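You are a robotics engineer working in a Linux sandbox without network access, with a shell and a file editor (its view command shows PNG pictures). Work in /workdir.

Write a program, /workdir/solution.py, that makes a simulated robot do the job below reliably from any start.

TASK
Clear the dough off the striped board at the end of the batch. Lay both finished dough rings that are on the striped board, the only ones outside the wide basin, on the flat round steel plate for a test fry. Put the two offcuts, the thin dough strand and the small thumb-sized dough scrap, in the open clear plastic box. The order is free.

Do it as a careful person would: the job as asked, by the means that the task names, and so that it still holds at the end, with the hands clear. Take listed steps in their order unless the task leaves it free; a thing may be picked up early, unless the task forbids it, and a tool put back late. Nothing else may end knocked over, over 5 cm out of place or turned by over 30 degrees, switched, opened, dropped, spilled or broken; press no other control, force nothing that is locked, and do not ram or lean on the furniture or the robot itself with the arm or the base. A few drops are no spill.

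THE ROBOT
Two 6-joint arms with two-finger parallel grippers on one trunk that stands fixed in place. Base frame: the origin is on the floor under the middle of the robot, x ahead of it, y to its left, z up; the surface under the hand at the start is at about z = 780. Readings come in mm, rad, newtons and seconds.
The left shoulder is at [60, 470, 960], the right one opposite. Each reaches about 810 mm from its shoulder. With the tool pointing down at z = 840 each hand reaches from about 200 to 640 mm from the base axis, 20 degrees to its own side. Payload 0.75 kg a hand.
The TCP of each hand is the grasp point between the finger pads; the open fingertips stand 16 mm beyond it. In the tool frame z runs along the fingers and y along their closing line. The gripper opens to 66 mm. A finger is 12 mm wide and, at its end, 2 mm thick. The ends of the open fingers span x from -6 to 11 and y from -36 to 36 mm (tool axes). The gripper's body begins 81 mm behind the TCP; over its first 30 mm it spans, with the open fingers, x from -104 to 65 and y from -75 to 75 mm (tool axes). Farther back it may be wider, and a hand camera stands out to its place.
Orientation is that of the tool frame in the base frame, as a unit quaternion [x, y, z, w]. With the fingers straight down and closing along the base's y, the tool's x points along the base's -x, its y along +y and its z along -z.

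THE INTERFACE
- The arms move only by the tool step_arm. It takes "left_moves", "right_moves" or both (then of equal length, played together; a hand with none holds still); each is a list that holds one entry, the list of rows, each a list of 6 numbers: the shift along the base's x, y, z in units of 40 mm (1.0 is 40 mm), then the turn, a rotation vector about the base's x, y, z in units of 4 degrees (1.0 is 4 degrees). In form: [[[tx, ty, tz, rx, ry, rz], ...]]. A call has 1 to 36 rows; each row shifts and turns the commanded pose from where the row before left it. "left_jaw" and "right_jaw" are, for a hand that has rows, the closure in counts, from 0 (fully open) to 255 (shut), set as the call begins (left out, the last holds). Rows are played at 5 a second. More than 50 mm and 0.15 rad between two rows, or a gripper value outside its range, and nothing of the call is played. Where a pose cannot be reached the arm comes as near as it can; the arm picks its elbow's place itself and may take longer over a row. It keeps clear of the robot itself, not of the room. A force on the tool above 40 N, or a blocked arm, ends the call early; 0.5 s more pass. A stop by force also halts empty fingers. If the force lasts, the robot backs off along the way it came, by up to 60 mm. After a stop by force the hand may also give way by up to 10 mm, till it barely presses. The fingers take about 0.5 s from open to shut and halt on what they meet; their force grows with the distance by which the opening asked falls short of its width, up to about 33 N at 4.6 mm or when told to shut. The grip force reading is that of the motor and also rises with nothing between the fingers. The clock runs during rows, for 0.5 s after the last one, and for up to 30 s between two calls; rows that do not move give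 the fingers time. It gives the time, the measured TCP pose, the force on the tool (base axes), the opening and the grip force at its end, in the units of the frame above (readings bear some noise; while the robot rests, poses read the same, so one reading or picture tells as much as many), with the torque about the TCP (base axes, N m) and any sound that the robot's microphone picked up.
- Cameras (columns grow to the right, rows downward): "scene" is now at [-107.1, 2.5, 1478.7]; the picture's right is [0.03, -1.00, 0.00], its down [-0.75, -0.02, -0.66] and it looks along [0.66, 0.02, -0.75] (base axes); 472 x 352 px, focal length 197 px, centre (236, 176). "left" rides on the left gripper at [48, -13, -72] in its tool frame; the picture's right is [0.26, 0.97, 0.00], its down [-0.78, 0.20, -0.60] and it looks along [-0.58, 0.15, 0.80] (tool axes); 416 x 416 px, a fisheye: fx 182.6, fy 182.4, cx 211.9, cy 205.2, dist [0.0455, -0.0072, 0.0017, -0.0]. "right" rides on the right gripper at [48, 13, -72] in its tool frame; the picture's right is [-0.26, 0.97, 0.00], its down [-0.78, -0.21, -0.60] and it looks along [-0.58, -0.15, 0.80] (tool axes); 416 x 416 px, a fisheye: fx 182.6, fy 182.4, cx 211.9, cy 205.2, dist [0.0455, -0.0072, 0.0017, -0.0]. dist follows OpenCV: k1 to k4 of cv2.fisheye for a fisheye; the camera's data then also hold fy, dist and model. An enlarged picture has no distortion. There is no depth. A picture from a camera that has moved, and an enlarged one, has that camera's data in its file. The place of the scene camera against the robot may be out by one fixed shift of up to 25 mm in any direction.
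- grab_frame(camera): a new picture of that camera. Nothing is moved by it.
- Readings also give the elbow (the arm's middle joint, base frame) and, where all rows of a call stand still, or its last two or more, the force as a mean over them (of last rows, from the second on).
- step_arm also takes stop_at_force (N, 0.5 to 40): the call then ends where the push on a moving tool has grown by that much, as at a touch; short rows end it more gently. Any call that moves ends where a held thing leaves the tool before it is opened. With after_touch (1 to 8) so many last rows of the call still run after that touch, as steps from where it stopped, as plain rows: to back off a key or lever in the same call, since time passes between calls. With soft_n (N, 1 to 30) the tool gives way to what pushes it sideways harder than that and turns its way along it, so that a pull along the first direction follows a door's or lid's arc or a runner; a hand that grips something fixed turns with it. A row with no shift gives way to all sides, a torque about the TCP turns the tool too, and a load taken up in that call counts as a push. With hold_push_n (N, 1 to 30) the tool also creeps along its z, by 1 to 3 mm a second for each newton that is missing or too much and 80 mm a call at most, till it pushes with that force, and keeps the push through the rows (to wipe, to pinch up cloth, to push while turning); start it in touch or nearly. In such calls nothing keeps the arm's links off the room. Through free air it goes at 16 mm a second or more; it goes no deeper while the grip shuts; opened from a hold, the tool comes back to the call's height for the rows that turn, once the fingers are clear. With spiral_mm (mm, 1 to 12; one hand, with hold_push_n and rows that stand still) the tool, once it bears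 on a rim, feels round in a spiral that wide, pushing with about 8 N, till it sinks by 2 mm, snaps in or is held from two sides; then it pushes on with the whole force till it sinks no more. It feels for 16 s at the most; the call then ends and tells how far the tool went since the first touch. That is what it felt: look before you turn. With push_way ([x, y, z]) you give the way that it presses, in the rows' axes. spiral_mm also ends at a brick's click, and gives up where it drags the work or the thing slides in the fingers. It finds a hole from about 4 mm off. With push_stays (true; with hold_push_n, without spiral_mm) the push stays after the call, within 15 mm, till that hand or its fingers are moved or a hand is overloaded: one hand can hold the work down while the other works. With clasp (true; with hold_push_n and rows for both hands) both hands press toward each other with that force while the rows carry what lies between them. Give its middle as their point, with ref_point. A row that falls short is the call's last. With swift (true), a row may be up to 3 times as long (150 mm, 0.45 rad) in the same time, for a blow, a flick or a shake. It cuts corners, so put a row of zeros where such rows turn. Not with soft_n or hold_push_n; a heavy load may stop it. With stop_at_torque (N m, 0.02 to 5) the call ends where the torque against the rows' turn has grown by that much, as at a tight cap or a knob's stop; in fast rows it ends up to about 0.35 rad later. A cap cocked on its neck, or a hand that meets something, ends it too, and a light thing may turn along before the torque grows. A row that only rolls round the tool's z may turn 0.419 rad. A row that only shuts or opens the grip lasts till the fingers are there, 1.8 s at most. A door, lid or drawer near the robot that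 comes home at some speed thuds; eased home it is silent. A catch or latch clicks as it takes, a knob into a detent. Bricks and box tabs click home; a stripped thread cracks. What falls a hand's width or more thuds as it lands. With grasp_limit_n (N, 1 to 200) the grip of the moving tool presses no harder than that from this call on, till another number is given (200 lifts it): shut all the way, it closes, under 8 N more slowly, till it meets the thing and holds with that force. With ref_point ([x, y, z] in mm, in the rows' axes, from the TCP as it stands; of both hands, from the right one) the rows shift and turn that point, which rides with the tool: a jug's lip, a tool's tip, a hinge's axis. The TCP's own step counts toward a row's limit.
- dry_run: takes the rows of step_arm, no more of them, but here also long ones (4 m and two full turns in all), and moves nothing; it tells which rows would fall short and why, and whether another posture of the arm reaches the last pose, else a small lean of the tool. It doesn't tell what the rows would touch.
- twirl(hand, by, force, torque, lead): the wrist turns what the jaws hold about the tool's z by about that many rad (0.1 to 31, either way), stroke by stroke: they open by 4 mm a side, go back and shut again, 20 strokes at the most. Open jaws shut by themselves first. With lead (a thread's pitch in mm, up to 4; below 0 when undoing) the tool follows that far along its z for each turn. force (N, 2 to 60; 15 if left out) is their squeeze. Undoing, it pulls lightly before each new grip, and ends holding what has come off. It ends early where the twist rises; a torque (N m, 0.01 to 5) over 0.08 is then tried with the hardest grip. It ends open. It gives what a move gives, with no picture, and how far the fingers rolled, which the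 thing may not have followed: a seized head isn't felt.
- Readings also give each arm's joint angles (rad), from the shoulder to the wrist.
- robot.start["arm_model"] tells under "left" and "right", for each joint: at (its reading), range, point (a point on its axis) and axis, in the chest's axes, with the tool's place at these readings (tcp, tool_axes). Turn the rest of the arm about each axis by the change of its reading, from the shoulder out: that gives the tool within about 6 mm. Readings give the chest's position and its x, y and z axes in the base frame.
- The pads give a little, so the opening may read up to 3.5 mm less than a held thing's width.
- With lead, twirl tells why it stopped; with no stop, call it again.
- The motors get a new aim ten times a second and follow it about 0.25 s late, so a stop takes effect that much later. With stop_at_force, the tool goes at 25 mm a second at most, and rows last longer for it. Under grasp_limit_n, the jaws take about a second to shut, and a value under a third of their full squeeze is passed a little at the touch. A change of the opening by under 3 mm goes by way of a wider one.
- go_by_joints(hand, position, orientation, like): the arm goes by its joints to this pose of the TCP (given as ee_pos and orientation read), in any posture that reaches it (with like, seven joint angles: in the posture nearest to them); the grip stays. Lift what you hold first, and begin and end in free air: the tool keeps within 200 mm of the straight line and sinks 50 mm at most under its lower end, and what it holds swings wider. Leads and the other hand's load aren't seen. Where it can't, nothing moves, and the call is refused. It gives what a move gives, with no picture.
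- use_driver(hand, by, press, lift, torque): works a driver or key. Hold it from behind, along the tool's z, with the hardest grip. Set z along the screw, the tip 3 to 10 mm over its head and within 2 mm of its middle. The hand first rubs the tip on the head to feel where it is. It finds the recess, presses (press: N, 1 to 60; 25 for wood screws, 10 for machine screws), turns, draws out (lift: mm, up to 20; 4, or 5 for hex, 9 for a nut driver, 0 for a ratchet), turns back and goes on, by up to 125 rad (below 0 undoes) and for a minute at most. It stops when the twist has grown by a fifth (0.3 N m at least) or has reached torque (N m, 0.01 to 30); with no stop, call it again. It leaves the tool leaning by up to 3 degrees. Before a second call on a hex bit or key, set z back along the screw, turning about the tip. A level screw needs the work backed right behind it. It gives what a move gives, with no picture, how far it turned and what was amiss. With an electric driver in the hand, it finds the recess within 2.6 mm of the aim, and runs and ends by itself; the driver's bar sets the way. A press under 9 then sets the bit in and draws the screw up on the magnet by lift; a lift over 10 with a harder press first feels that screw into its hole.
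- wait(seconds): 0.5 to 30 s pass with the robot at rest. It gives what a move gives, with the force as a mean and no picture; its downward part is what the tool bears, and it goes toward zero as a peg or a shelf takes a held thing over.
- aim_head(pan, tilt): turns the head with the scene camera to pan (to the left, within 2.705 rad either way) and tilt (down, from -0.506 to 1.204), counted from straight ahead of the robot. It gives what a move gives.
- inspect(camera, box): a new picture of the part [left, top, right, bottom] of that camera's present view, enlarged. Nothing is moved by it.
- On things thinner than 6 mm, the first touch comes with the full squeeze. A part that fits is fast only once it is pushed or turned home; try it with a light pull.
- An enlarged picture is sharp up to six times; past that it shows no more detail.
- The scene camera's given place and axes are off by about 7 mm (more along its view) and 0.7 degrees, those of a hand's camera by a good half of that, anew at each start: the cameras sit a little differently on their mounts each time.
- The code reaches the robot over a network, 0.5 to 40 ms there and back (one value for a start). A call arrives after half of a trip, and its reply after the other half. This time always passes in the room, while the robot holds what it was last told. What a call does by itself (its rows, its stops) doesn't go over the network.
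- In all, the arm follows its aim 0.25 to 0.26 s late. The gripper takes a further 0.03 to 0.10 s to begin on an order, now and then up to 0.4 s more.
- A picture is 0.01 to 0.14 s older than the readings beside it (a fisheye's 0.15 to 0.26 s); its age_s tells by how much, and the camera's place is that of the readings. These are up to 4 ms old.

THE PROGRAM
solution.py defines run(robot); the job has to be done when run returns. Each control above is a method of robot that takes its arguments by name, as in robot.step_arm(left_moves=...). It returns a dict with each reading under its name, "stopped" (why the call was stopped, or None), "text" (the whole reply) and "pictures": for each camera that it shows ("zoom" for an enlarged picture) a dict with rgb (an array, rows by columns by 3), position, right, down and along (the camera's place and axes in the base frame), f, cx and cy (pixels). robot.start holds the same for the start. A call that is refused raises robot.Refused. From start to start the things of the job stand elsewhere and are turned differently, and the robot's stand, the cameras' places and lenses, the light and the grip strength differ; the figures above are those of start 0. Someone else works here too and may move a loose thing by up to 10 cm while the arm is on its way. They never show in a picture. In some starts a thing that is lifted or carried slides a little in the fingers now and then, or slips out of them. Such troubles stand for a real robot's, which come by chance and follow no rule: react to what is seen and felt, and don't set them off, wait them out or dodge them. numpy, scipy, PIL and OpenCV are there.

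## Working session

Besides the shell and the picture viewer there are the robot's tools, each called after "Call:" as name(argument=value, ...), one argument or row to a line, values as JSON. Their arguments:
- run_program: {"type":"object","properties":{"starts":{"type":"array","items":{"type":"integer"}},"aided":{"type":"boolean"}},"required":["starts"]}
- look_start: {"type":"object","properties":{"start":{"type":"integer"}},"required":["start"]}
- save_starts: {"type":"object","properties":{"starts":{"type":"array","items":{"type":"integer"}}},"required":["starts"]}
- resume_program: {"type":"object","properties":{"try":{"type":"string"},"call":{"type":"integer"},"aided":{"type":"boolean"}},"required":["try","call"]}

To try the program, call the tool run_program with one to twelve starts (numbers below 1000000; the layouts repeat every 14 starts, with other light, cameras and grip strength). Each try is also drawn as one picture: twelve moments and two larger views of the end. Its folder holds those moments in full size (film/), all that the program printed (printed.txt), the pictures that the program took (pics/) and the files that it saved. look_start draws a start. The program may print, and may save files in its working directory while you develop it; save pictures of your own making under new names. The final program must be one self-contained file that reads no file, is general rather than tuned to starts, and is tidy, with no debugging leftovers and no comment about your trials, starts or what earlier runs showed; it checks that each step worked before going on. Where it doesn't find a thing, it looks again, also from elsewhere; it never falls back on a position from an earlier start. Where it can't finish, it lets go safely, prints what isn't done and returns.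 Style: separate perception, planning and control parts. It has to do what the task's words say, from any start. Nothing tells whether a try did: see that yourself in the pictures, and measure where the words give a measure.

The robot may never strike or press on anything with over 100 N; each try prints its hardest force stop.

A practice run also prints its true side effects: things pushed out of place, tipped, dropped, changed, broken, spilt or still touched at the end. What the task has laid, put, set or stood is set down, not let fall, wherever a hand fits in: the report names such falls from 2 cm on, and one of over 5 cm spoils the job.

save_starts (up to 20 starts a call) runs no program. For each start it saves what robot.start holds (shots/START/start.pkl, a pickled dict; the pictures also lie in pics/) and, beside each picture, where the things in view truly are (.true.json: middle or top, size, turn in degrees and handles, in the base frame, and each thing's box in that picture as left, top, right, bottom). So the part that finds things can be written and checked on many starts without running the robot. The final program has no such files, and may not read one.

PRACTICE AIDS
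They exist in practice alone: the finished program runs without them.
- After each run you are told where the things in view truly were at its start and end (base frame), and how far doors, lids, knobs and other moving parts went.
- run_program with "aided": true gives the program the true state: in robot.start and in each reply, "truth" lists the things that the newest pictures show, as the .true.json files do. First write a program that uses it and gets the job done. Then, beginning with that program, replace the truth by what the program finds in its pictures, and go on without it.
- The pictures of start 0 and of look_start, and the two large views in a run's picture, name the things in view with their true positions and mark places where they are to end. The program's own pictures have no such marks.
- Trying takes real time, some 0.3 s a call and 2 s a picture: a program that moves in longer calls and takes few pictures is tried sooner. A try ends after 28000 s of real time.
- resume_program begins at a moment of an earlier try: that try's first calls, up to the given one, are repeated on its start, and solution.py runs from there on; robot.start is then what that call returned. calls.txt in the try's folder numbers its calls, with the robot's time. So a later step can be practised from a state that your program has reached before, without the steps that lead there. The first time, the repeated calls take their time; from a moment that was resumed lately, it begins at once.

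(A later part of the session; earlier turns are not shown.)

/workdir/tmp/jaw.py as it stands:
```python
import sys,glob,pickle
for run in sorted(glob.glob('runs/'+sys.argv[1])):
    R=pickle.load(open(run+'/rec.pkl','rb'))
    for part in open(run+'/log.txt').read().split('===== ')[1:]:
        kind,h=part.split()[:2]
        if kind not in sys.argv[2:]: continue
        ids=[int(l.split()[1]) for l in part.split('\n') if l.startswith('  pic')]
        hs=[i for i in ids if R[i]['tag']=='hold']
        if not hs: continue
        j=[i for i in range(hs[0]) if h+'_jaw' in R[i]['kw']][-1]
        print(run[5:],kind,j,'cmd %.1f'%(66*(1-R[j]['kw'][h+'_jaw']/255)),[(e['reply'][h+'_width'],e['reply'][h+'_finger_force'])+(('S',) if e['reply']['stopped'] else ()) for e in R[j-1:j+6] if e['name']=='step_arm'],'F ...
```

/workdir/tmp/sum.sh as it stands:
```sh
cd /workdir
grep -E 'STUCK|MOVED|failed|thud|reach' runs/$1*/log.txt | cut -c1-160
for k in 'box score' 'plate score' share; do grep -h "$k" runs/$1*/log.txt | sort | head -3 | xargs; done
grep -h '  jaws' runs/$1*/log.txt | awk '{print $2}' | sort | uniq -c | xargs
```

Call:
run_program(
  starts=[309,306,301,257,218,308],
)

```text
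start 309: the program ran to its end; ended at 213 s after 188 calls; force stops 0; side effects: none; picture: runs/024_start309/film.png
truly, at the start (base frame, mm): dough ring middle [510.0, 60.0, 798.0]; steel plate top [350.0, 220.0, 784.0], turned -90.0 degrees; dough ring middle [430.0, 60.0, 798.0]; dough strand middle [491.0, -90.0, 798.0]; food box middle [279.0, -181.0, 810.0], turned -13.0 degrees; dough scrap middle [448.0, -171.0, 804.0]; steel plate middle [350.0, 220.0, 792.0], turned -90.0 degrees; striped board middle [490.0, -57.0, 788.0], turned -90.0 degrees; pail lid middle [550.0, 470.0, 1048.0], turned -90.0 degrees; white pail middle [550.0, 470.0, 916.0], turned -90.0 degrees; lid middle [350.0, -520.0, 798.0], turned -90.0 degrees; pail handle middle [486.0, 552.0, 982.0], turned to -0.0 degrees (shut 0.0, open 200.0)
truly, at the end (base frame, mm): dough ring middle [322.0, 231.0, 786.0]; steel plate top [349.0, 220.0, 784.0], turned -90.0 degrees; dough ring middle [371.0, 204.0, 786.0]; dough strand middle [300.0, -184.0, 786.0]; food box middle [279.0, -181.0, 810.0], turned -13.0 degrees; dough scrap middle [264.0, -178.0, 793.0]; pail lid middle [550.0, 470.0, 1048.0], turned -90.0 degrees; pail handle middle [486.0, 552.0, 982.0], turned to -0.0 degrees (shut 0.0, open 200.0); steel plate middle [349.0, 220.0, 792.0], turned -90.0 degrees; lid middle [350.0, -520.0, 798.0], turned -90.0 degrees; white pail middle [550.0, 470.0, 916.0], turned -90.0 degrees; hanging ring middle [487.0, 105.0, 785.0], turned to -0.4 degrees (shut -1.0, open 100.0)
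truly, parts that move: pail handle turns from 0 (shut) to 200 (open) degrees: -0 at the start, -0 to -0 on the way, -0 at the end; hanging ring turns from -1 (shut) to 100 (open) degrees: -0.4 at the start, -0.4 to -0.4 on the way, -0.4 at the end

start 306: the program ran to its end; ended at 199 s after 182 calls; force stops 0; side effects: none; picture: runs/024_start306/film.png
truly, at the start (base frame, mm): steel plate top [350.0, 220.0, 784.0], turned -90.0 degrees; dough ring middle [430.0, 60.0, 798.0]; dough strand middle [491.0, -90.0, 798.0]; food box middle [297.0, -184.0, 810.0], turned -67.0 degrees; dough scrap middle [448.0, -171.0, 804.0]; striped board middle [490.0, -57.0, 788.0], turned -90.0 degrees; steel plate middle [350.0, 220.0, 792.0], turned -90.0 degrees; dough lump middle [730.0, -162.0, 812.0]
truly, at the end (base frame, mm): dough ring middle [321.0, 231.0, 786.0]; steel plate top [350.0, 220.0, 784.0], turned -90.0 degrees; dough ring middle [378.0, 219.0, 786.0]; dough strand middle [305.0, -203.0, 787.0]; food box middle [297.0, -184.0, 810.0], turned -67.0 degrees; dough scrap middle [292.0, -168.0, 793.0]; pail lid middle [550.0, 470.0, 1048.0], turned -90.0 degrees; pail handle middle [486.0, 552.0, 982.0], turned to -0.0 degrees (shut 0.0, open 200.0); steel plate middle [350.0, 220.0, 792.0], turned -90.0 degrees; lid middle [350.0, -520.0, 798.0], turned -90.0 degrees; white pail middle [550.0, 470.0, 916.0], turned -90.0 degrees; bottle cap middle [290.0, 750.0, 1028.0], turned -90.0 degrees; hanging ring middle [487.0, 105.0, 785.0], turned to -0.4 degrees (shut -1.0, open 100.0)
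truly, parts that move: pail handle turns from 0 (shut) to 200 (open) degrees: -0 at the start, -0 to -0 on the way, -0 at the end; hanging ring turns from -1 (shut) to 100 (open) degrees: -0.4 at the start, -0.4 to -0.4 on the way, -0.4 at the end

start 301: the program ran to its end; ended at 202 s after 186 calls; force stops 0; side effects: none; picture: runs/024_start301/film.png
truly, at the start (base frame, mm): dough ring middle [510.0, 60.0, 798.0]; steel plate top [350.0, 220.0, 784.0], turned -90.0 degrees; dough ring middle [430.0, 60.0, 798.0]; dough strand middle [491.0, -90.0, 798.0]; food box middle [276.0, -220.0, 810.0], turned -109.0 degrees; dough scrap middle [448.0, -171.0, 804.0]; steel plate middle [350.0, 220.0, 792.0], turned -90.0 degrees; striped board middle [490.0, -57.0, 788.0], turned -90.0 degrees; pail lid middle [550.0, 470.0, 1048.0], turned -90.0 degrees; white pail middle [550.0, 470.0, 916.0], turned -90.0 degrees
truly, at the end (base frame, mm): dough ring middle [322.0, 229.0, 787.0]; steel plate top [348.0, 221.0, 784.0], turned -90.0 degrees; dough ring middle [377.0, 221.0, 786.0]; dough strand middle [267.0, -233.0, 786.0]; food box middle [276.0, -220.0, 810.0], turned -109.0 degrees; dough scrap middle [275.0, -222.0, 793.0]; pail lid middle [550.0, 470.0, 1048.0], turned -90.0 degrees; pail handle middle [486.0, 552.0, 982.0], turned to -0.0 degrees (shut 0.0, open 200.0); steel plate middle [348.0, 221.0, 792.0], turned -90.0 degrees; lid middle [350.0, -520.0, 798.0], turned -90.0 degrees; white pail middle [550.0, 470.0, 916.0], turned -90.0 degrees; hanging ring middle [487.0, 105.0, 785.0], turned to -0.4 degrees (shut -1.0, open 100.0)
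truly, parts that move: pail handle turns from 0 (shut) to 200 (open) degrees: -0 at the start, -0 to -0 on the way, -0 at the end; hanging ring turns from -1 (shut) to 100 (open) degrees: -0.4 at the start, -0.4 to -0.4 on the way, -0.4 at the end

start 257: the program ran to its end; ended at 311 s after 277 calls; force stops 0; side effects: none; picture: runs/024_start257/film.png
truly, at the start (base frame, mm): steel plate top [400.0, 220.0, 784.0], turned -90.0 degrees; dough ring middle [480.0, 60.0, 798.0]; dough strand middle [541.0, -90.0, 798.0]; food box middle [362.0, -204.0, 810.0], turned -89.0 degrees; dough scrap middle [498.0, -171.0, 804.0]; steel plate middle [400.0, 220.0, 792.0], turned -90.0 degrees; striped board middle [540.0, -57.0, 788.0], turned -90.0 degrees
truly, at the end (base frame, mm): dough ring middle [382.0, 235.0, 786.0]; steel plate top [399.0, 220.0, 784.0], turned -90.0 degrees; dough ring middle [439.0, 220.0, 786.0]; dough strand middle [358.0, -205.0, 786.0]; food box middle [362.0, -204.0, 810.0], turned -89.0 degrees; dough scrap middle [364.0, -185.0, 793.0]; steel plate middle [399.0, 220.0, 792.0], turned -90.0 degrees; pail lid middle [600.0, 470.0, 1048.0], turned -90.0 degrees; lid middle [400.0, -520.0, 798.0], turned -90.0 degrees; white pail middle [600.0, 470.0, 916.0], turned -90.0 degrees
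truly, parts that move: pail handle turns from 0 (shut) to 200 (open) degrees: -0 at the start, -0 to -0 on the way, -0 at the end; hanging ring turns from -1 (shut) to 100 (open) degrees: -0.4 at the start, -0.4 to -0.4 on the way, -0.4 at the end
Setback: the ring is not in the fingers
Setback: the scrap is not in the fingers
Setback: the scrap is not in the fingers

start 218: the program ran to its end; ended at 232 s after 209 calls; force stops 0; side effects: none; picture: runs/024_start218/film.png
truly, at the start (base frame, mm): dough ring middle [510.0, 60.0, 798.0]; steel plate top [350.0, 220.0, 784.0], turned -90.0 degrees; dough ring middle [430.0, 60.0, 798.0]; dough strand middle [491.0, -90.0, 798.0]; food box middle [264.0, -142.0, 810.0], turned -86.0 degrees; dough scrap middle [448.0, -171.0, 804.0]; pail lid middle [550.0, 470.0, 1048.0], turned -90.0 degrees; white pail middle [550.0, 470.0, 916.0], turned -90.0 degrees; pail handle middle [486.0, 552.0, 982.0], turned to -0.0 degrees (shut 0.0, open 200.0); steel plate middle [350.0, 220.0, 792.0], turned -90.0 degrees; striped board middle [490.0, -57.0, 788.0], turned -90.0 degrees; hanging ring middle [487.0, 105.0, 785.0], turned to -0.4 degrees (shut -1.0, open 100.0); small steel dish middle [724.0, 350.0, 869.0], turned -90.0 degrees; small steel tin lid middle [723.0, 355.0, 846.0], turned -90.0 degrees; small steel tin middle [723.0, 355.0, 815.0], turned -90.0 degrees
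truly, at the end (base frame, mm): dough ring middle [319.0, 226.0, 786.0]; steel plate top [349.0, 221.0, 784.0], turned -90.0 degrees; dough ring middle [371.0, 241.0, 786.0]; dough strand middle [265.0, -146.0, 787.0]; food box middle [264.0, -142.0, 810.0], turned -86.0 degrees; dough scrap middle [264.0, -157.0, 793.0]; pail lid middle [550.0, 470.0, 1048.0], turned -90.0 degrees; pail handle middle [486.0, 552.0, 982.0], turned to -0.0 degrees (shut 0.0, open 200.0); steel plate middle [349.0, 221.0, 792.0], turned -90.0 degrees; lid middle [350.0, -520.0, 798.0], turned -90.0 degrees; white pail middle [550.0, 470.0, 916.0], turned -90.0 degrees; hanging ring middle [487.0, 105.0, 785.0], turned to -0.4 degrees (shut -1.0, open 100.0)
truly, parts that move: pail handle turns from 0 (shut) to 200 (open) degrees: -0 at the start, -0 to -0 on the way, -0 at the end; hanging ring turns from -1 (shut) to 100 (open) degrees: -0.4 at the start, -0.4 to -0.4 on the way, -0.4 at the end

start 308: the program ran to its end; ended at 226 s after 189 calls; force stops 0; side effects: none; picture: runs/024_start308/film.png
truly, at the start (base frame, mm): dough ring middle [560.0, -40.0, 798.0]; steel plate top [400.0, 120.0, 784.0], turned -90.0 degrees; dough ring middle [480.0, -40.0, 798.0]; dough strand middle [541.0, -190.0, 798.0]; food box middle [318.0, -309.0, 810.0], turned 50.0 degrees; dough scrap middle [498.0, -271.0, 804.0]; steel plate middle [400.0, 120.0, 792.0], turned -90.0 degrees; striped board middle [540.0, -157.0, 788.0], turned -90.0 degrees; pail lid middle [601.0, 369.0, 1048.0], turned -90.0 degrees; white pail middle [601.0, 369.0, 916.0], turned -90.0 degrees
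truly, at the end (base frame, mm): steel plate top [400.0, 119.0, 784.0], turned -90.0 degrees; dough strand middle [300.0, -325.0, 787.0]; food box middle [318.0, -309.0, 810.0], turned 50.0 degrees; dough scrap middle [327.0, -298.0, 792.0]; pail handle middle [536.0, 452.0, 982.0], turned to -0.0 degrees (shut 0.0, open 200.0); pail lid middle [601.0, 369.0, 1048.0], turned -90.0 degrees; bottle cap middle [340.0, 650.0, 1028.0], turned -90.0 degrees; white pail middle [601.0, 369.0, 916.0], turned -90.0 degrees; steel plate middle [400.0, 119.0, 792.0], turned -90.0 degrees; green water bottle middle [340.0, 650.0, 907.0], turned -90.0 degrees; striped board middle [540.0, -157.0, 788.0], turned -90.0 degrees; lid middle [400.0, -620.0, 798.0], turned -90.0 degrees
truly, parts that move: pail handle turns from 0 (shut) to 200 (open) degrees: -0 at the start, -0 to -0 on the way, -0 at the end; hanging ring turns from -1 (shut) to 100 (open) degrees: -0.4 at the start, -0.4 to -0.4 on the way, -0.4 at the end
```

```bash
cd /workdir && ls && wc -l dev/*.py && cat build.sh && python tmp/jaw.py '024_start257' ring scrap; bash tmp/sum.sh 024
```

```text
build.sh
dev
pics
runs
shots
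solution.py
start0
tmp
   37 dev/dbg.py
   30 dev/geo0.py
   38 dev/lib0.py
  148 dev/p0_head.py
  185 dev/p1_picture.py
  216 dev/p2_things.py
  128 dev/p3_dough.py
  213 dev/p4_plan.py
  292 dev/p5_control.py
  198 dev/p6_job.py
 1485 total
#!/bin/bash
# build.sh final | dbg | snap
cd /workdir
if [ "$1" = final ]; then cat dev/p[0-9]_*.py | grep -v '#DBG' > solution.py
else (cat dev/p[0-9]_*.py; sed "s/__SNAP__/$([ "$1" = snap ] && echo True || echo False)/" dev/dbg.py; [ -n "$2" ] && cat $2) > solution.py; fi
python -c "import ast;ast.parse(open('solution.py').read())" && wc -l solution.py
024_start257 ring 33 cmd 18.4 [(40.1, 0.2), (18.2, 0.0), (18.2, 0.1), (18.2, 0.0), (36.2, 0.0), (36.2, 0.1)] FAIL
024_start257 ring 63 cmd 17.1 [(38.1, 0.0), (16.9, 0.6), (16.8, 0.2), (16.8, 0.0)] 
024_start257 ring 105 cmd 20.4 [(41.8, 0.1), (20.4, 0.0), (20.4, 0.1), (20.4, 0.0)] 
024_start257 scrap 193 cmd 17.1 [(20.3, 0.1), (17.4, 0.1), (17.4, 0.1), (17.4, 0.0)] FAIL
024_start257 scrap 223 cmd 23.3 [(21.9, 0.1), (23.2, 0.1), (23.1, 0.0), (23.1, 0.1), (41.1, 0.1), (41.1, 0.1)] FAIL
024_start257 scrap 255 cmd 21.7 [(46.1, 0.0), (21.9, 0.1), (21.9, 0.2), (21.9, 0.4)] 
runs/024_start218/log.txt:STUCK
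runs/024_start218/log.txt:STUCK
runs/024_start218/log.txt:STUCK
runs/024_start218/log.txt:STUCK
runs/024_start218/log.txt:STUCK
box score 0.63 box score 0.73 box score 0.73
plate score 0.78 plate score 0.80 plate score 0.80
share 0.78 158 share 0.79 189 share 0.79 210
1 14 49 200 32 7
```

```bash
cd /workdir && cat dev/p0_head.py dev/p4_plan.py
```

```text
"""Clear the dough off the striped board: the rings onto the steel plate, the offcuts into the box.

The head camera maps the table. A hand's true pose in that map is measured with its own camera,
against the board's stripes and its own fingertips. Lengths are in mm, angles in rad.
"""
import copy
import itertools
from dataclasses import dataclass, field, replace

import cv2
import numpy as np
from scipy import ndimage
from scipy.optimize import least_squares, minimize
from scipy.signal import find_peaks
from scipy.spatial.transform import Rotation

DEG = np.pi / 180
UP = np.array([0.0, 0.0, 1.0])

# Sizes of the things.
TABLE_Z = 780.0
BOARD_Z = TABLE_Z + 16
BOARD_HALF = np.array([149.0, 104.2])
PLATE_FLOOR_Z = TABLE_Z + 4
PLATE_RIM_Z = TABLE_Z + 25
PLATE_RADIUS = 127.0
BOX_FLOOR_Z = TABLE_Z + 4
BOX_RIM_Z = TABLE_Z + 61
BOX_RIM_HALF = np.array([81.0, 45.0])
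BOX_FOOT_HALF = np.array([70.0, 35.0])
BOX_CORNER = 20.0

# The robot's build. The "tip" is the middle between the ends of the two fingers.
SIDE = {"left": 1, "right": -1}
SHOULDER = {name: np.array([60.0, 470.0 * side, 960.0]) for name, side in SIDE.items()}
TIP_IN_TOOL = np.array([2.5, 0.0, 16.0])
TIP_HALF_WIDTH = 5.1
WRIST_TO_TIP = 216.0
FULL_OPENING = 66.0
TOOL_DOWN = np.diag([-1.0, 1.0, -1.0])


@dataclass
class Handling:
    """How a kind of dough is moved. It is soft, so the fingers shut to a width, not to a force."""
    goal: str
    height: float
    span: float         # dough across this span counts as lying between the fingers
    narrowness: float   # how much a narrow place to grip is worth
    squeeze: float      # the share of its width that the fingers leave it
    hang: float         # how far it may hang below the fingers

    def closure(self, width):
        return self.squeeze * width if self.squeeze else 2.0


HANDLING = {
    "ring": Handling("plate", height=4, span=50, narrowness=-1.5, squeeze=0.8, hang=12),
    "strand": Handling("box", height=4, span=28, narrowness=3.0, squeeze=0.0, hang=55),
    "scrap": Handling("box", height=17, span=66, narrowness=2.0, squeeze=0.75, hang=12),
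}


# ======================================================================================
# Geometry
# ======================================================================================

def turn(vector):
    return Rotation.from_rotvec(vector).as_matrix()


def turn_vector(matrix):
    return Rotation.from_matrix(matrix).as_rotvec()


def heading(angle):
    return np.array([np.cos(angle), np.sin(angle)])


def angle_of(vector):
    return float(np.arctan2(vector[1], vector[0]))


def wrap(angle, period=2 * np.pi):
    return (angle + period / 2) % period - period / 2


def length(vectors):
    return np.linalg.norm(vectors, axis=-1)


def at_height(xy, z):
    xy = np.asarray(xy, float)[..., :2]
    return np.concatenate([xy, np.full_like(xy[..., :1], z)], axis=-1)


def rectangle_distance(xy, half, corner=0.0):
    """Signed distance to a centred rectangle with round corners; below zero inside."""
    q = np.abs(xy[..., :2]) - half + corner
    return length(np.maximum(q, 0)) + np.minimum(q.max(axis=-1), 0) - corner


@dataclass
class Pose:
    p: np.ndarray
    R: np.ndarray

    @staticmethod
    def flat(xy, yaw=0.0):
        return Pose(at_height(xy, 0.0), turn(yaw * UP))

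    @property
    def yaw(self):
        return angle_of(self.R[:, 0])

    def __matmul__(self, other):
        return Pose(self.to_world(other.p), self.R @ other.R)

    def inverse(self):
        return Pose(-self.R.T @ self.p, self.R.T)

    def to_world(self, points):
        return np.asarray(points, float) @ self.R.T + self.p

    def to_local(self, points):
        return (np.asarray(points, float) - self.p) @ self.R

    def moved(self, shift, rotation=(0, 0, 0)):
        return Pose(self.p + shift, turn(rotation) @ self.R)


ORIGIN = Pose.flat([0, 0])


class Grid:
    """Square cells on a level plane; rows run along the frame's x, columns along its y."""

    def __init__(self, frame, half, z, cell):
        self.frame, self.z, self.cell = frame, z, cell
        self.middle = np.ceil(np.broadcast_to(half, 2) / cell).astype(int)
        index = np.moveaxis(np.indices(2 * self.middle + 1), 0, -1)
        self.local = (index - self.middle) * cell
        self.points = self.point(index)

    def point(self, index):
        return self.frame.to_world(at_height((np.asarray(index) - self.middle) * self.cell, self.z))



# ======================================================================================
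# Planning
# ======================================================================================

EASY_REACH = 572.0
FULL_REACH = 582.0
LEANS = np.arange(-30, 46) * DEG


@dataclass
class Stance:
    """Where a tip meets a surface. The hand leans along yaw, so that its closing line stays level."""
    point: np.ndarray
    yaw: float
    lean: float = 0.0

    def pose(self, lift=0.0):
        """The tip's pose with the fingers' lowest part that far above the point."""
        to_tip = TIP_HALF_WIDTH * np.sin(self.lean) * np.r_[1.4 * heading(self.yaw), np.sign(self.lean)]
        axes = turn(self.yaw * UP) @ turn([0, -self.lean, 0]) @ TOOL_DOWN
        return Pose(self.point + to_tip + lift * UP, axes)

    def at(self, z):
        return self.pose(z - self.point[2])

    def is_like(self, other):
        return length(self.point - other.point) < 12 and abs(wrap(self.yaw - other.yaw, np.pi)) < 25 * DEG


@dataclass
class Grasp:
    stance: Stance
    width: float
    cost: float = 0.0

    @property
    def opening(self):
        return min(self.width + 17, FULL_OPENING)


def bearing(hand, point):
    return angle_of(point - SHOULDER[hand])


def upright(hand, point):
    return Stance(point, bearing(hand, point))


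def reaching_leans(shoulder, point, yaw):
    """The leans that bring the wrist within easy reach of the shoulder."""
    wrists = point + WRIST_TO_TIP * np.c_[-np.sin(LEANS)[:, None] * heading(yaw), np.cos(LEANS)]
    return LEANS[length(wrists + 25 * UP - shoulder) < EASY_REACH]


def within_reach(hand, tip):
    """The pose, leant about the tip toward the shoulder if the arm is too short for it."""
    inward, back = SHOULDER[hand] - tip.p, -tip.R[:, 2]
    span = length(inward)
    cosine = (span ** 2 + WRIST_TO_TIP ** 2 - FULL_REACH ** 2) / (2 * span * WRIST_TO_TIP)
    excess = np.arccos(back @ inward / span) - np.arccos(np.clip(cosine, -1, 1))
    axis = np.cross(back, inward)
    return tip.moved(0, max(excess, 0) * axis / length(axis))


def straight_path(hand, start, goal, step):
    """Poses from start to goal; the wrist rolls the way that keeps it off its end stops."""
    def unwound_yaw(pose):
        ahead = bearing(hand, pose.p)
        return ahead + wrap(angle_of(pose.R[:, 1]) - 90 * DEG - ahead)

    spin = (unwound_yaw(goal) - unwound_yaw(start)) * UP
    tilt = turn_vector(turn(-spin) @ goal.R @ start.R.T)
    count = int(max(length(goal.p - start.p) / step, length(spin + tilt) / (5 * DEG))) + 1
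    return [within_reach(hand, start.moved(t * (goal.p - start.p), t * tilt).moved(0, t * spin))
            for t in np.arange(1, count + 1) / count]


def hand_surface(opening):
    """Points on the fingers, the camera and the underside of the gripper's body, from the tip."""
    def face(xs, ys, z):
        return [[x, y, z] for x in np.arange(*xs, 14) for y in np.arange(*ys, 14)]

    share = np.linspace(0.1, 1, 5)[:, None, None]
    fingers = [(share * body[4:] + (1 - share) * body[:4]).reshape(-1, 3)
               for side in (-1, 1) for body in finger_bodies(side, opening)]
    return np.concatenate(fingers + [face((30, 75), (-35, 36), -78), face((-104, 66), (-77, 78), -97)])


def crowding(grasp, table, dough):
    """How far the hand would cut into the things on the table or into other dough."""
    points = grasp.stance.pose().to_world(hand_surface(grasp.opening))
    depth = max(np.max(table.height(points) - points[:, 2]), 0)
    low = points[points[:, 2] < grasp.stance.point[2] + 15]
    for piece in dough:
        gap = length(low[:, None, :2] - piece.points[None, ::5, :2]).min()
        depth += max(8 - gap, 0)
    return depth


def fit_jaws(piece, point, yaw):
    """The middle and the width of the dough between fingers that close round a point."""
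    frame = Pose.flat(point, yaw)
    x, y, _ = frame.to_local(piece.points).T
    across = y[(np.abs(x) < TIP_HALF_WIDTH + 2) & (np.abs(y) < HANDLING[piece.kind].span / 2)]
    if len(across) < 10:
        return None, 0.0
    low, high = np.percentile(across, [1, 99])
    return frame.to_world([0, (low + high) / 2, piece.floor]), high - low


def grip_points(piece):
    if piece.kind != "strand":
        return [piece.centre]
    return piece.points[np.argsort(length(piece.points - piece.centre))][:len(piece.points) // 2:12]


def plan_grasp(hand, shift, piece, table, dough, failed):
    """The best grasp of a piece for a hand whose readings are off by shift, or None.

    Grasps like those in `failed` come last.
    """
    def candidates(near, roll):
        yaw = bearing(hand, near) + roll
        point, width = fit_jaws(piece, near, yaw)
        if point is None:
            return
        leans = reaching_leans(shoulder, point, yaw)
        for lean in sorted({*leans[np.argsort(np.abs(leans - preferred))[:1]], *np.intersect1d(leans, LEANS[::15])}):
            stance = Stance(point, yaw, lean)
            cost = ((preferred + abs(lean - preferred)) / DEG + 3 * roll ** 2 + length((point - piece.centre)[:2])
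                    + HANDLING[piece.kind].narrowness * width + 25 * sum(stance.is_like(other) for other in failed))
            yield Grasp(stance, width, cost)

    shoulder, preferred = SHOULDER[hand] + shift, 0.0
    if piece.kind == "ring":
        ahead = bearing(hand, table.plate.p)
        leans = reaching_leans(shoulder, at_height(table.plate.p[:2] - 35 * heading(ahead), PLATE_FLOOR_Z), ahead)
        if not len(leans):
            return None
        preferred = np.abs(leans).min()
    grasps = [grasp for near in grip_points(piece) for roll in np.arange(-90, 91, 10) * DEG
              for grasp in candidates(near, roll)]
    others = [other for other in dough if other.whole and length(other.centre - piece.centre) > 15]
    best = None
    for grasp in sorted(grasps, key=lambda grasp: grasp.cost):
        if best and grasp.cost > best.cost:
            break
        grasp.cost += 8 * crowding(grasp, table, others)
        best = grasp if not best or grasp.cost < best.cost else best
    return best


def room_at(point, dough):
    return min((length((piece.points - point)[:, :2]).min() for piece in dough), default=np.inf)


def plan_on_plate(hand, shift, lean, table, dough):
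    """A free spot on the plate's floor, where the ring arrives as level as it was picked."""
    def cost(point):
        leans = reaching_leans(SHOULDER[hand] + shift, point, bearing(hand, point))
        extra_lean = np.min(np.abs(leans - lean), initial=np.pi) / DEG
        off_centre = length((point - table.plate.p)[:2])
        return (3 * max(42 - room_at(point, dough), 0) + 3 * extra_lean + abs(off_centre - 25)
                + 0.1 * length(point - SHOULDER[hand]))

    points = Grid(table.plate, 56, PLATE_FLOOR_Z, 8.0).points.reshape(-1, 3)
    point = min(points[plate_distance(table.plate, points) < 58 - PLATE_RADIUS], key=cost)
    return Stance(point, bearing(hand, point), lean)


def plan_in_box(hand, table, dough):
    """A spot near the box's middle; the fingers only fit in when they open along its length."""
    points = table.box.to_world([[-16, 0, BOX_FLOOR_Z], [16, 0, BOX_FLOOR_Z]])
    point = max(points, key=lambda point: room_at(point, [p for p in dough if p.support == "box"]))
    ahead = bearing(hand, point)
    return Stance(point, ahead + wrap(table.box.yaw + 90 * DEG - ahead, np.pi))


def carrying_height(start, goal, table, kind):
    """The lowest height of the tip at which a piece clears what lies on the straight way."""
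    way = start + np.linspace(0, 1, 40)[:, None] * (goal - start)
    corridor = way[:, None, None] + Grid(ORIGIN, 20, 0, 10.0).points
    return table.height(corridor).max() + HANDLING[kind].hang + 12


def is_delivered(kind, views):
    """Whether no view shows such dough on the board and one shows it at its goal.

    The strand goes first, so any dough in the box counts as the strand.
    """
    def at_goal(dough):
        there = [piece for piece in dough if piece.support == HANDLING[kind].goal and piece.area > 120]
        area = sum(piece.area for piece in there)
        if kind == "ring":
            return len(there) > 1 or area > 480
        if kind == "scrap":
            return area > 800 or any(piece.kind == kind for piece in there)
        return area > 0

    on_board = [piece.kind for piece in sum(views, []) if piece.whole and piece.support == "board"]
    return kind not in on_board and any(at_goal(dough) for dough in views)


def next_piece(dough, missing, phantoms):
    """A loose piece of the first missing kind, or None. A dropped piece may have lost its shape."""
    loose = [piece for piece in dough if piece.whole and (
        piece.support == "board" or piece.support == "cloth" and room_at(piece.centre, phantoms) > 15)]
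    alike = [piece for piece in loose if piece.kind == missing[0]]
    spare = [replace(piece, kind=missing[0]) for piece in loose
             if piece.kind not in missing and piece.area > 150]
    return min(alike or spare, key=lambda piece: piece.support != "board", default=None)
```

```bash
cd /workdir && cat dev/p5_control.py
```

```text
# ======================================================================================
# Control
# ======================================================================================

# Friction holds each joint until its aim is this far ahead; gravity pulls it back by the sag.
JOINT_SLACK = np.array([0.15, 1.15, 0.0, 0.5, 0.0, 0.25, 0.15]) * DEG
JOINT_SAG = np.array([0.0, -0.7, 0.0, 0.0, 0.0, 0.0, 0.0]) * DEG
ROW_UNITS = np.repeat([40.0, 4 * DEG], 3)
STILL = [0.0] * 6
TRAVEL_Z = BOX_RIM_Z + 70
FINGERTIP_VIEW = [140, 105, 290, 255]
DOUGH_TRACE = 0.01
GENTLE_GRIP, FULL_GRIP = 7, 200
HAND_DOUBT = np.array([15, 15, 10, 4 * DEG, 4 * DEG, 4 * DEG])
HEAD_DOUBT = np.array([15, 15, 15, 0.7 * DEG, 0.7 * DEG, 4 * DEG])


class Setback(Exception):
    """A step did not work out."""


class Arm:
    """Moves a tip through poses as the robot reads them, leading the joints by their friction."""

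    def __init__(self, robot, name):
        self.robot, self.name = robot, name
        self.model = {key: np.array(value) for key, value in robot.start["arm_model"][name].items()}
        self.slack = np.zeros(7)
        self.read(robot.start)

    def read(self, reply):
        axes = Rotation.from_quat(reply[f"{self.name}_orientation"]).as_matrix()
        self.tip = Pose(reply[f"{self.name}_ee_pos"] + axes @ TIP_IN_TOOL, axes)
        self.joints = np.array(reply[f"{self.name}_joint angles"])
        self.opening = reply[f"{self.name}_width"]
        self.force = reply[f"{self.name}_wrist_force"]

    def jacobian(self, joints):
        link, points, axes = ORIGIN, [], []
        for point, axis, change in zip(self.model["point"], self.model["axis"], joints - self.model["at"]):
            points.append(link.to_world(point))
            axes.append(link.R @ axis)
            rotation = turn(change * axis)
            link = link @ Pose(point - rotation @ point, rotation)
        return np.c_[np.cross(axes, link.to_world(self.model["tcp"]) - points), axes].T

    @staticmethod
    def tool_step(start, goal):
        return np.r_[goal.to_world(-TIP_IN_TOOL) - start.to_world(-TIP_IN_TOOL), turn_vector(goal.R @ start.R.T)]

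    def rows_along(self, path):
        joints, jacobian = self.joints, self.jacobian(self.joints)
        for start, goal in zip(path, path[1:]):
            step = self.tool_step(start, goal)
            lead = jacobian @ (self.slack + JOINT_SAG)
            change = np.linalg.pinv(jacobian) @ step
            change = np.linalg.pinv(self.jacobian(joints + change / 2)) @ step
            self.slack = np.clip(self.slack + 5 * change, -JOINT_SLACK, JOINT_SLACK)
            joints = joints + change
            jacobian = self.jacobian(joints)
            yield ((step + jacobian @ (self.slack + JOINT_SAG) - lead) / ROW_UNITS).tolist()

    def play(self, rows, opening=None, **options):
        """Gives the reason if the robot stopped early, else None."""
        if opening is not None:
            options[f"{self.name}_jaw"] = int(round(255 * (1 - opening / FULL_OPENING)))
        for first in range(0, len(rows), 36):
            reply = self.robot.step_arm(**{f"{self.name}_moves": [rows[first:first + 36]]}, **options)
            self.read(reply)
            if reply["stopped"]:
                self.slack = -JOINT_SAG
                return reply["stopped"]
        return None

    def move(self, goal, step, opening, pause):
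        path = straight_path(self.name, self.tip, goal, step)
        stopped = self.play(list(self.rows_along([self.tip] + path)) + [STILL] * pause, opening)  #DBG
        log('  mv', self.name[0], len(path), path[-1].p, 'err', self.tip.p - path[-1].p, turn_vector(self.tip.R @ path[-1].R.T) / DEG, 'sl', self.slack[[1, 3]] / DEG, 'F', self.force, 'w', self.opening)  #DBG
        return stopped  #DBG
        return self.play(list(self.rows_along([self.tip] + path)) + [STILL] * pause, opening)


class Hand:
    """A hand with its camera. Poses are in the head camera's map, which the readings miss by
    shift and twist; the twist swings round with the arm."""

    def __init__(self, robot, name):
        self.robot, self.name = robot, name
        self.arm = Arm(robot, name)
        self.shift, self.twist = np.zeros(3), np.zeros(3)
        picture = Picture(robot.start["pictures"][name])
        self.mount = self.given_mount = self.arm.tip.inverse() @ picture.pose
        self.tint = picture.tint
        self.rest = upright(name, np.array([270.0, 320.0 * SIDE[name], TABLE_Z + 305]))
        self.calibrated = False

    def swing(self, pose):
        return turn(bearing(self.name, pose.p) * UP)

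    @property
    def tip(self):
        return self.arm.tip.moved(self.shift, self.swing(self.arm.tip) @ self.twist)

    def move(self, goal, step=18.0, opening=None, pause=1):
        """Go to a pose, and on past stops that are false alarms: friction in the joints can read
        as a force in free air, and soft dough that yields in the fingers can read as lost."""
        goal, force_stops = goal.moved(-self.shift), 0
        for _ in range(10):
            stopped = self.arm.move(goal.moved(0, -self.swing(goal) @ self.twist), step, opening, pause)
            if not stopped:
                return
            if "left the tool" in stopped:
                if not self.holds_dough():
                    break
            elif force_stops or self.tip.p[2] < BOX_RIM_Z + 15:
                break
            else:
                force_stops, step = 1, step / 2
        raise Setback(f"the {self.name} arm {stopped}")

    def set_jaws(self, opening, forces=(FULL_GRIP,) * 3):
        for force in forces:
            self.arm.play([STILL] * 4, opening, grasp_limit_n=force)
            log('  jaws', force, round(opening, 1), self.arm.opening, self.tip.p, self.arm.force)  #DBG
            if abs(self.arm.opening - opening) < 1:
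                break

    def grip(self, opening):
        """Shut slowly: jaws that overshoot and come back leave the dough dented and loose."""
        self.set_jaws(opening, (GENTLE_GRIP, GENTLE_GRIP, 2 * GENTLE_GRIP, FULL_GRIP))

    def rise_to(self, z, step=18.0):
        for _ in range(2):
            if self.tip.p[2] < z - 5:
                self.move(Pose(at_height(self.tip.p, z), self.tip.R), step)

    def park(self):
        self.rise_to(TRAVEL_Z)
        if length(self.arm.tip.p - self.rest.point) > 30:
            self.move(self.rest.pose().moved(self.shift))

    def touch_down(self, stance):
        """Sink in short steps until the surface holds the fingers back, then ease the pressure."""
        self.move(stance.pose(6), step=5.0, pause=0)
        held_back = 0.0
        for _ in range(20):
            aim = self.tip.moved(-2 * UP)
            self.move(aim, pause=0)
            held_back = max(held_back + self.tip.p[2] - aim.p[2], 0)
            height = self.tip.p[2] - stance.pose().p[2]
            pressing = held_back > (1.2 if self.arm.force[2] > 10 else 4)
            log('  touch %.1f %.1f' % (height, held_back))  #DBG
            if pressing and height < 5 or height < -18 or self.arm.force[2] > 20:
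                break
        if height > 9:
            raise Setback("the fingers met something above the surface")
        self.arm.play([[0, 0, float(held_back / ROW_UNITS[2]), 0, 0, 0]])

    def lift_off(self, clearance):
        """Take the load off fingers that touch, and rise on till they are that far clear."""
        touching = self.tip.p[2]
        for _ in range(8):
            self.move(self.tip.moved(1.3 * UP), pause=0)
            log('  lift %.1f' % (self.tip.p[2] - touching))  #DBG
            if not clearance or self.tip.p[2] > touching + clearance:
                break

    def let_go(self):
        """Open where the hand is, and leave only once no dough clings to a finger."""
        low, opening = self.tip, min(self.arm.opening + 18, FULL_OPENING)
        for _ in range(5):
            self.set_jaws(opening)
            if all(self.is_rid_of_dough(low.p[2] + lift) for lift in (15, 36)):
                break
            log('STUCK')  #DBG
            self.move(low, step=5.0, pause=0)
        self.rise_to(low.p[2] + 75, step=10.0)

    def calibrate(self):
        """Measure where the camera sits against the fingertips, till two views agree."""
        self.tint = Picture(self.robot.grab_frame(camera=self.name)["pictures"][self.name]).tint
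        mounts = []
        for opening, roll in ((40, 70), (34, 45), (40, 15), (34, -15), (40, -45), (34, -70)):
            pose = self.rest.pose().moved(0, SIDE[self.name] * roll * DEG * UP)
            self.move(pose, opening=opening, pause=4)
            found = locate_camera_on_hand(self.fingertip_picture(), self.arm.opening)
            log('calib', self.name, found and found.p - self.mount.p, found and turn_vector(found.R @ self.mount.R.T) / DEG)  #DBG
            if found is None:
                continue
            mounts.append(np.r_[found.p - self.mount.p, turn_vector(found.R @ self.mount.R.T)])
            agreeing = [other for other in mounts if length(other - mounts[-1]) < 2.5]
            if len(agreeing) > 1:
                mounts = agreeing
                break
        if mounts:
            self.mount = self.mount.moved(*np.split(np.median(mounts, axis=0), 2))
        self.calibrated = True

    def fingertip_picture(self):
        """A close-up of the fingertips, posed from the tip."""
        self.robot.tag = 'hold'  #DBG
        data = self.robot.inspect(camera=self.name, box=FINGERTIP_VIEW)["pictures"]["zoom"]
        self.robot.tag = None  #DBG
        picture = Picture(data, self.tint)
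        askance = (self.arm.tip @ self.given_mount).R.T @ picture.pose.R
        return picture.seen_from(Pose(self.mount.p, self.mount.R @ askance))

    def holds_dough(self):
        return dough_at_fingertips(self.fingertip_picture(), self.arm.opening).mean() > DOUGH_TRACE

    def is_rid_of_dough(self, z):
        """Rise and look. Dough that only lies below the fingers stays there when they open wider."""
        self.rise_to(z, step=6.0)
        opening = self.arm.opening
        clinging = dough_at_fingertips(self.fingertip_picture(), opening)
        if clinging.mean() > DOUGH_TRACE:
            self.set_jaws(min(opening + 14, FULL_OPENING))
            staying = dough_at_fingertips(self.fingertip_picture(), opening)
            clinging &= ~ndimage.binary_dilation(staying, iterations=2)
        return clinging.mean() <= DOUGH_TRACE

    def look(self):
        """A picture posed in the map, without the fingers."""
        data = self.robot.grab_frame(camera=self.name)["pictures"][self.name]
        picture = Picture(data, self.tint).seen_from(self.mount)
        for side in (-1, 1):
            for body in finger_bodies(side, self.arm.opening):
                picture.hide(body)
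        return picture.seen_from(self.tip @ self.mount)

    def locate(self, picture, board):
        """Correct the hand's pose and its picture's by the board; tells whether that worked."""
        if board.distance(self.tip.p) > 25:
            return False
        camera = align_with_board(picture, board, HAND_DOUBT)
        if camera is None:
            log('locate failed')  #DBG
            return False
        picture.pose, tip = camera, camera @ self.mount.inverse()
        self.shift = tip.p - self.arm.tip.p
        self.twist = turn_vector(tip.R @ self.arm.tip.R.T) @ self.swing(self.arm.tip)
        log('locate', tip.p, 'shift', self.shift, 'twist', self.twist / DEG, 'level %.1f' % (tip.R[2, 1] / DEG))  #DBG
        return True


class Head:
    """The head camera, whose view defines the map; the board's shape corrects its height and tilt."""

    def __init__(self, robot):
        self.robot = robot
        self.aims = itertools.cycle([(0.0, 0.9), (-0.3, 0.95), (0.3, 0.95), (0.0, 0.7)])
        self.correction, self.view = ORIGIN, None
        self.turn_elsewhere()

    def turn_elsewhere(self):
        pan, tilt = next(self.aims)
        self.robot.aim_head(pan=pan, tilt=tilt)

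    def corrected(self, picture):
        return picture.seen_from(self.correction @ picture.pose)

    def look(self):
        self.view = self.corrected(Picture(self.robot.grab_frame(camera="scene")["pictures"]["scene"]))
        return self.view

    def close_up(self, point, half_angle=0.25):
        half = half_angle * self.view.focal[0] * self.view.size / self.view.size[0]
        middle = np.clip(self.view.pixel(at_height(point, BOARD_Z)), half, self.view.size - half)
        reply = self.robot.inspect(camera="scene", box=[int(v) for v in np.r_[middle - half, middle + half]])
        return self.corrected(Picture(reply["pictures"]["zoom"], self.view.tint))

    def map_table(self):
        """The board, plate and box with a close-up of the board, or None if one is not seen."""
        everywhere, self.correction = ([420, 0], [400, 700]), ORIGIN
        rough = find_board(self.look(), *everywhere)
        if rough is None:
            return None
        picture = self.close_up(rough.frame.p)
        camera = align_with_board(picture, rough, HEAD_DOUBT)
        if camera is None:
            return None
        frame = picture.pose @ camera.inverse() @ rough.frame
        board = Board(Pose.flat(frame.to_world(BOARD_Z * UP), frame.yaw))
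        self.correction = board.frame @ frame.inverse()
        self.rise = BOARD_Z - frame.to_world(BOARD_Z * UP)[2]  #DBG
        picture, self.view = self.corrected(picture), self.corrected(self.view)
        board.stripes = read_stripes(picture, board)
        plate, box = find_plate(self.view, *everywhere), find_box(self.view, *everywhere)
        return (Table(board, plate, box), picture) if plate and box else None
```

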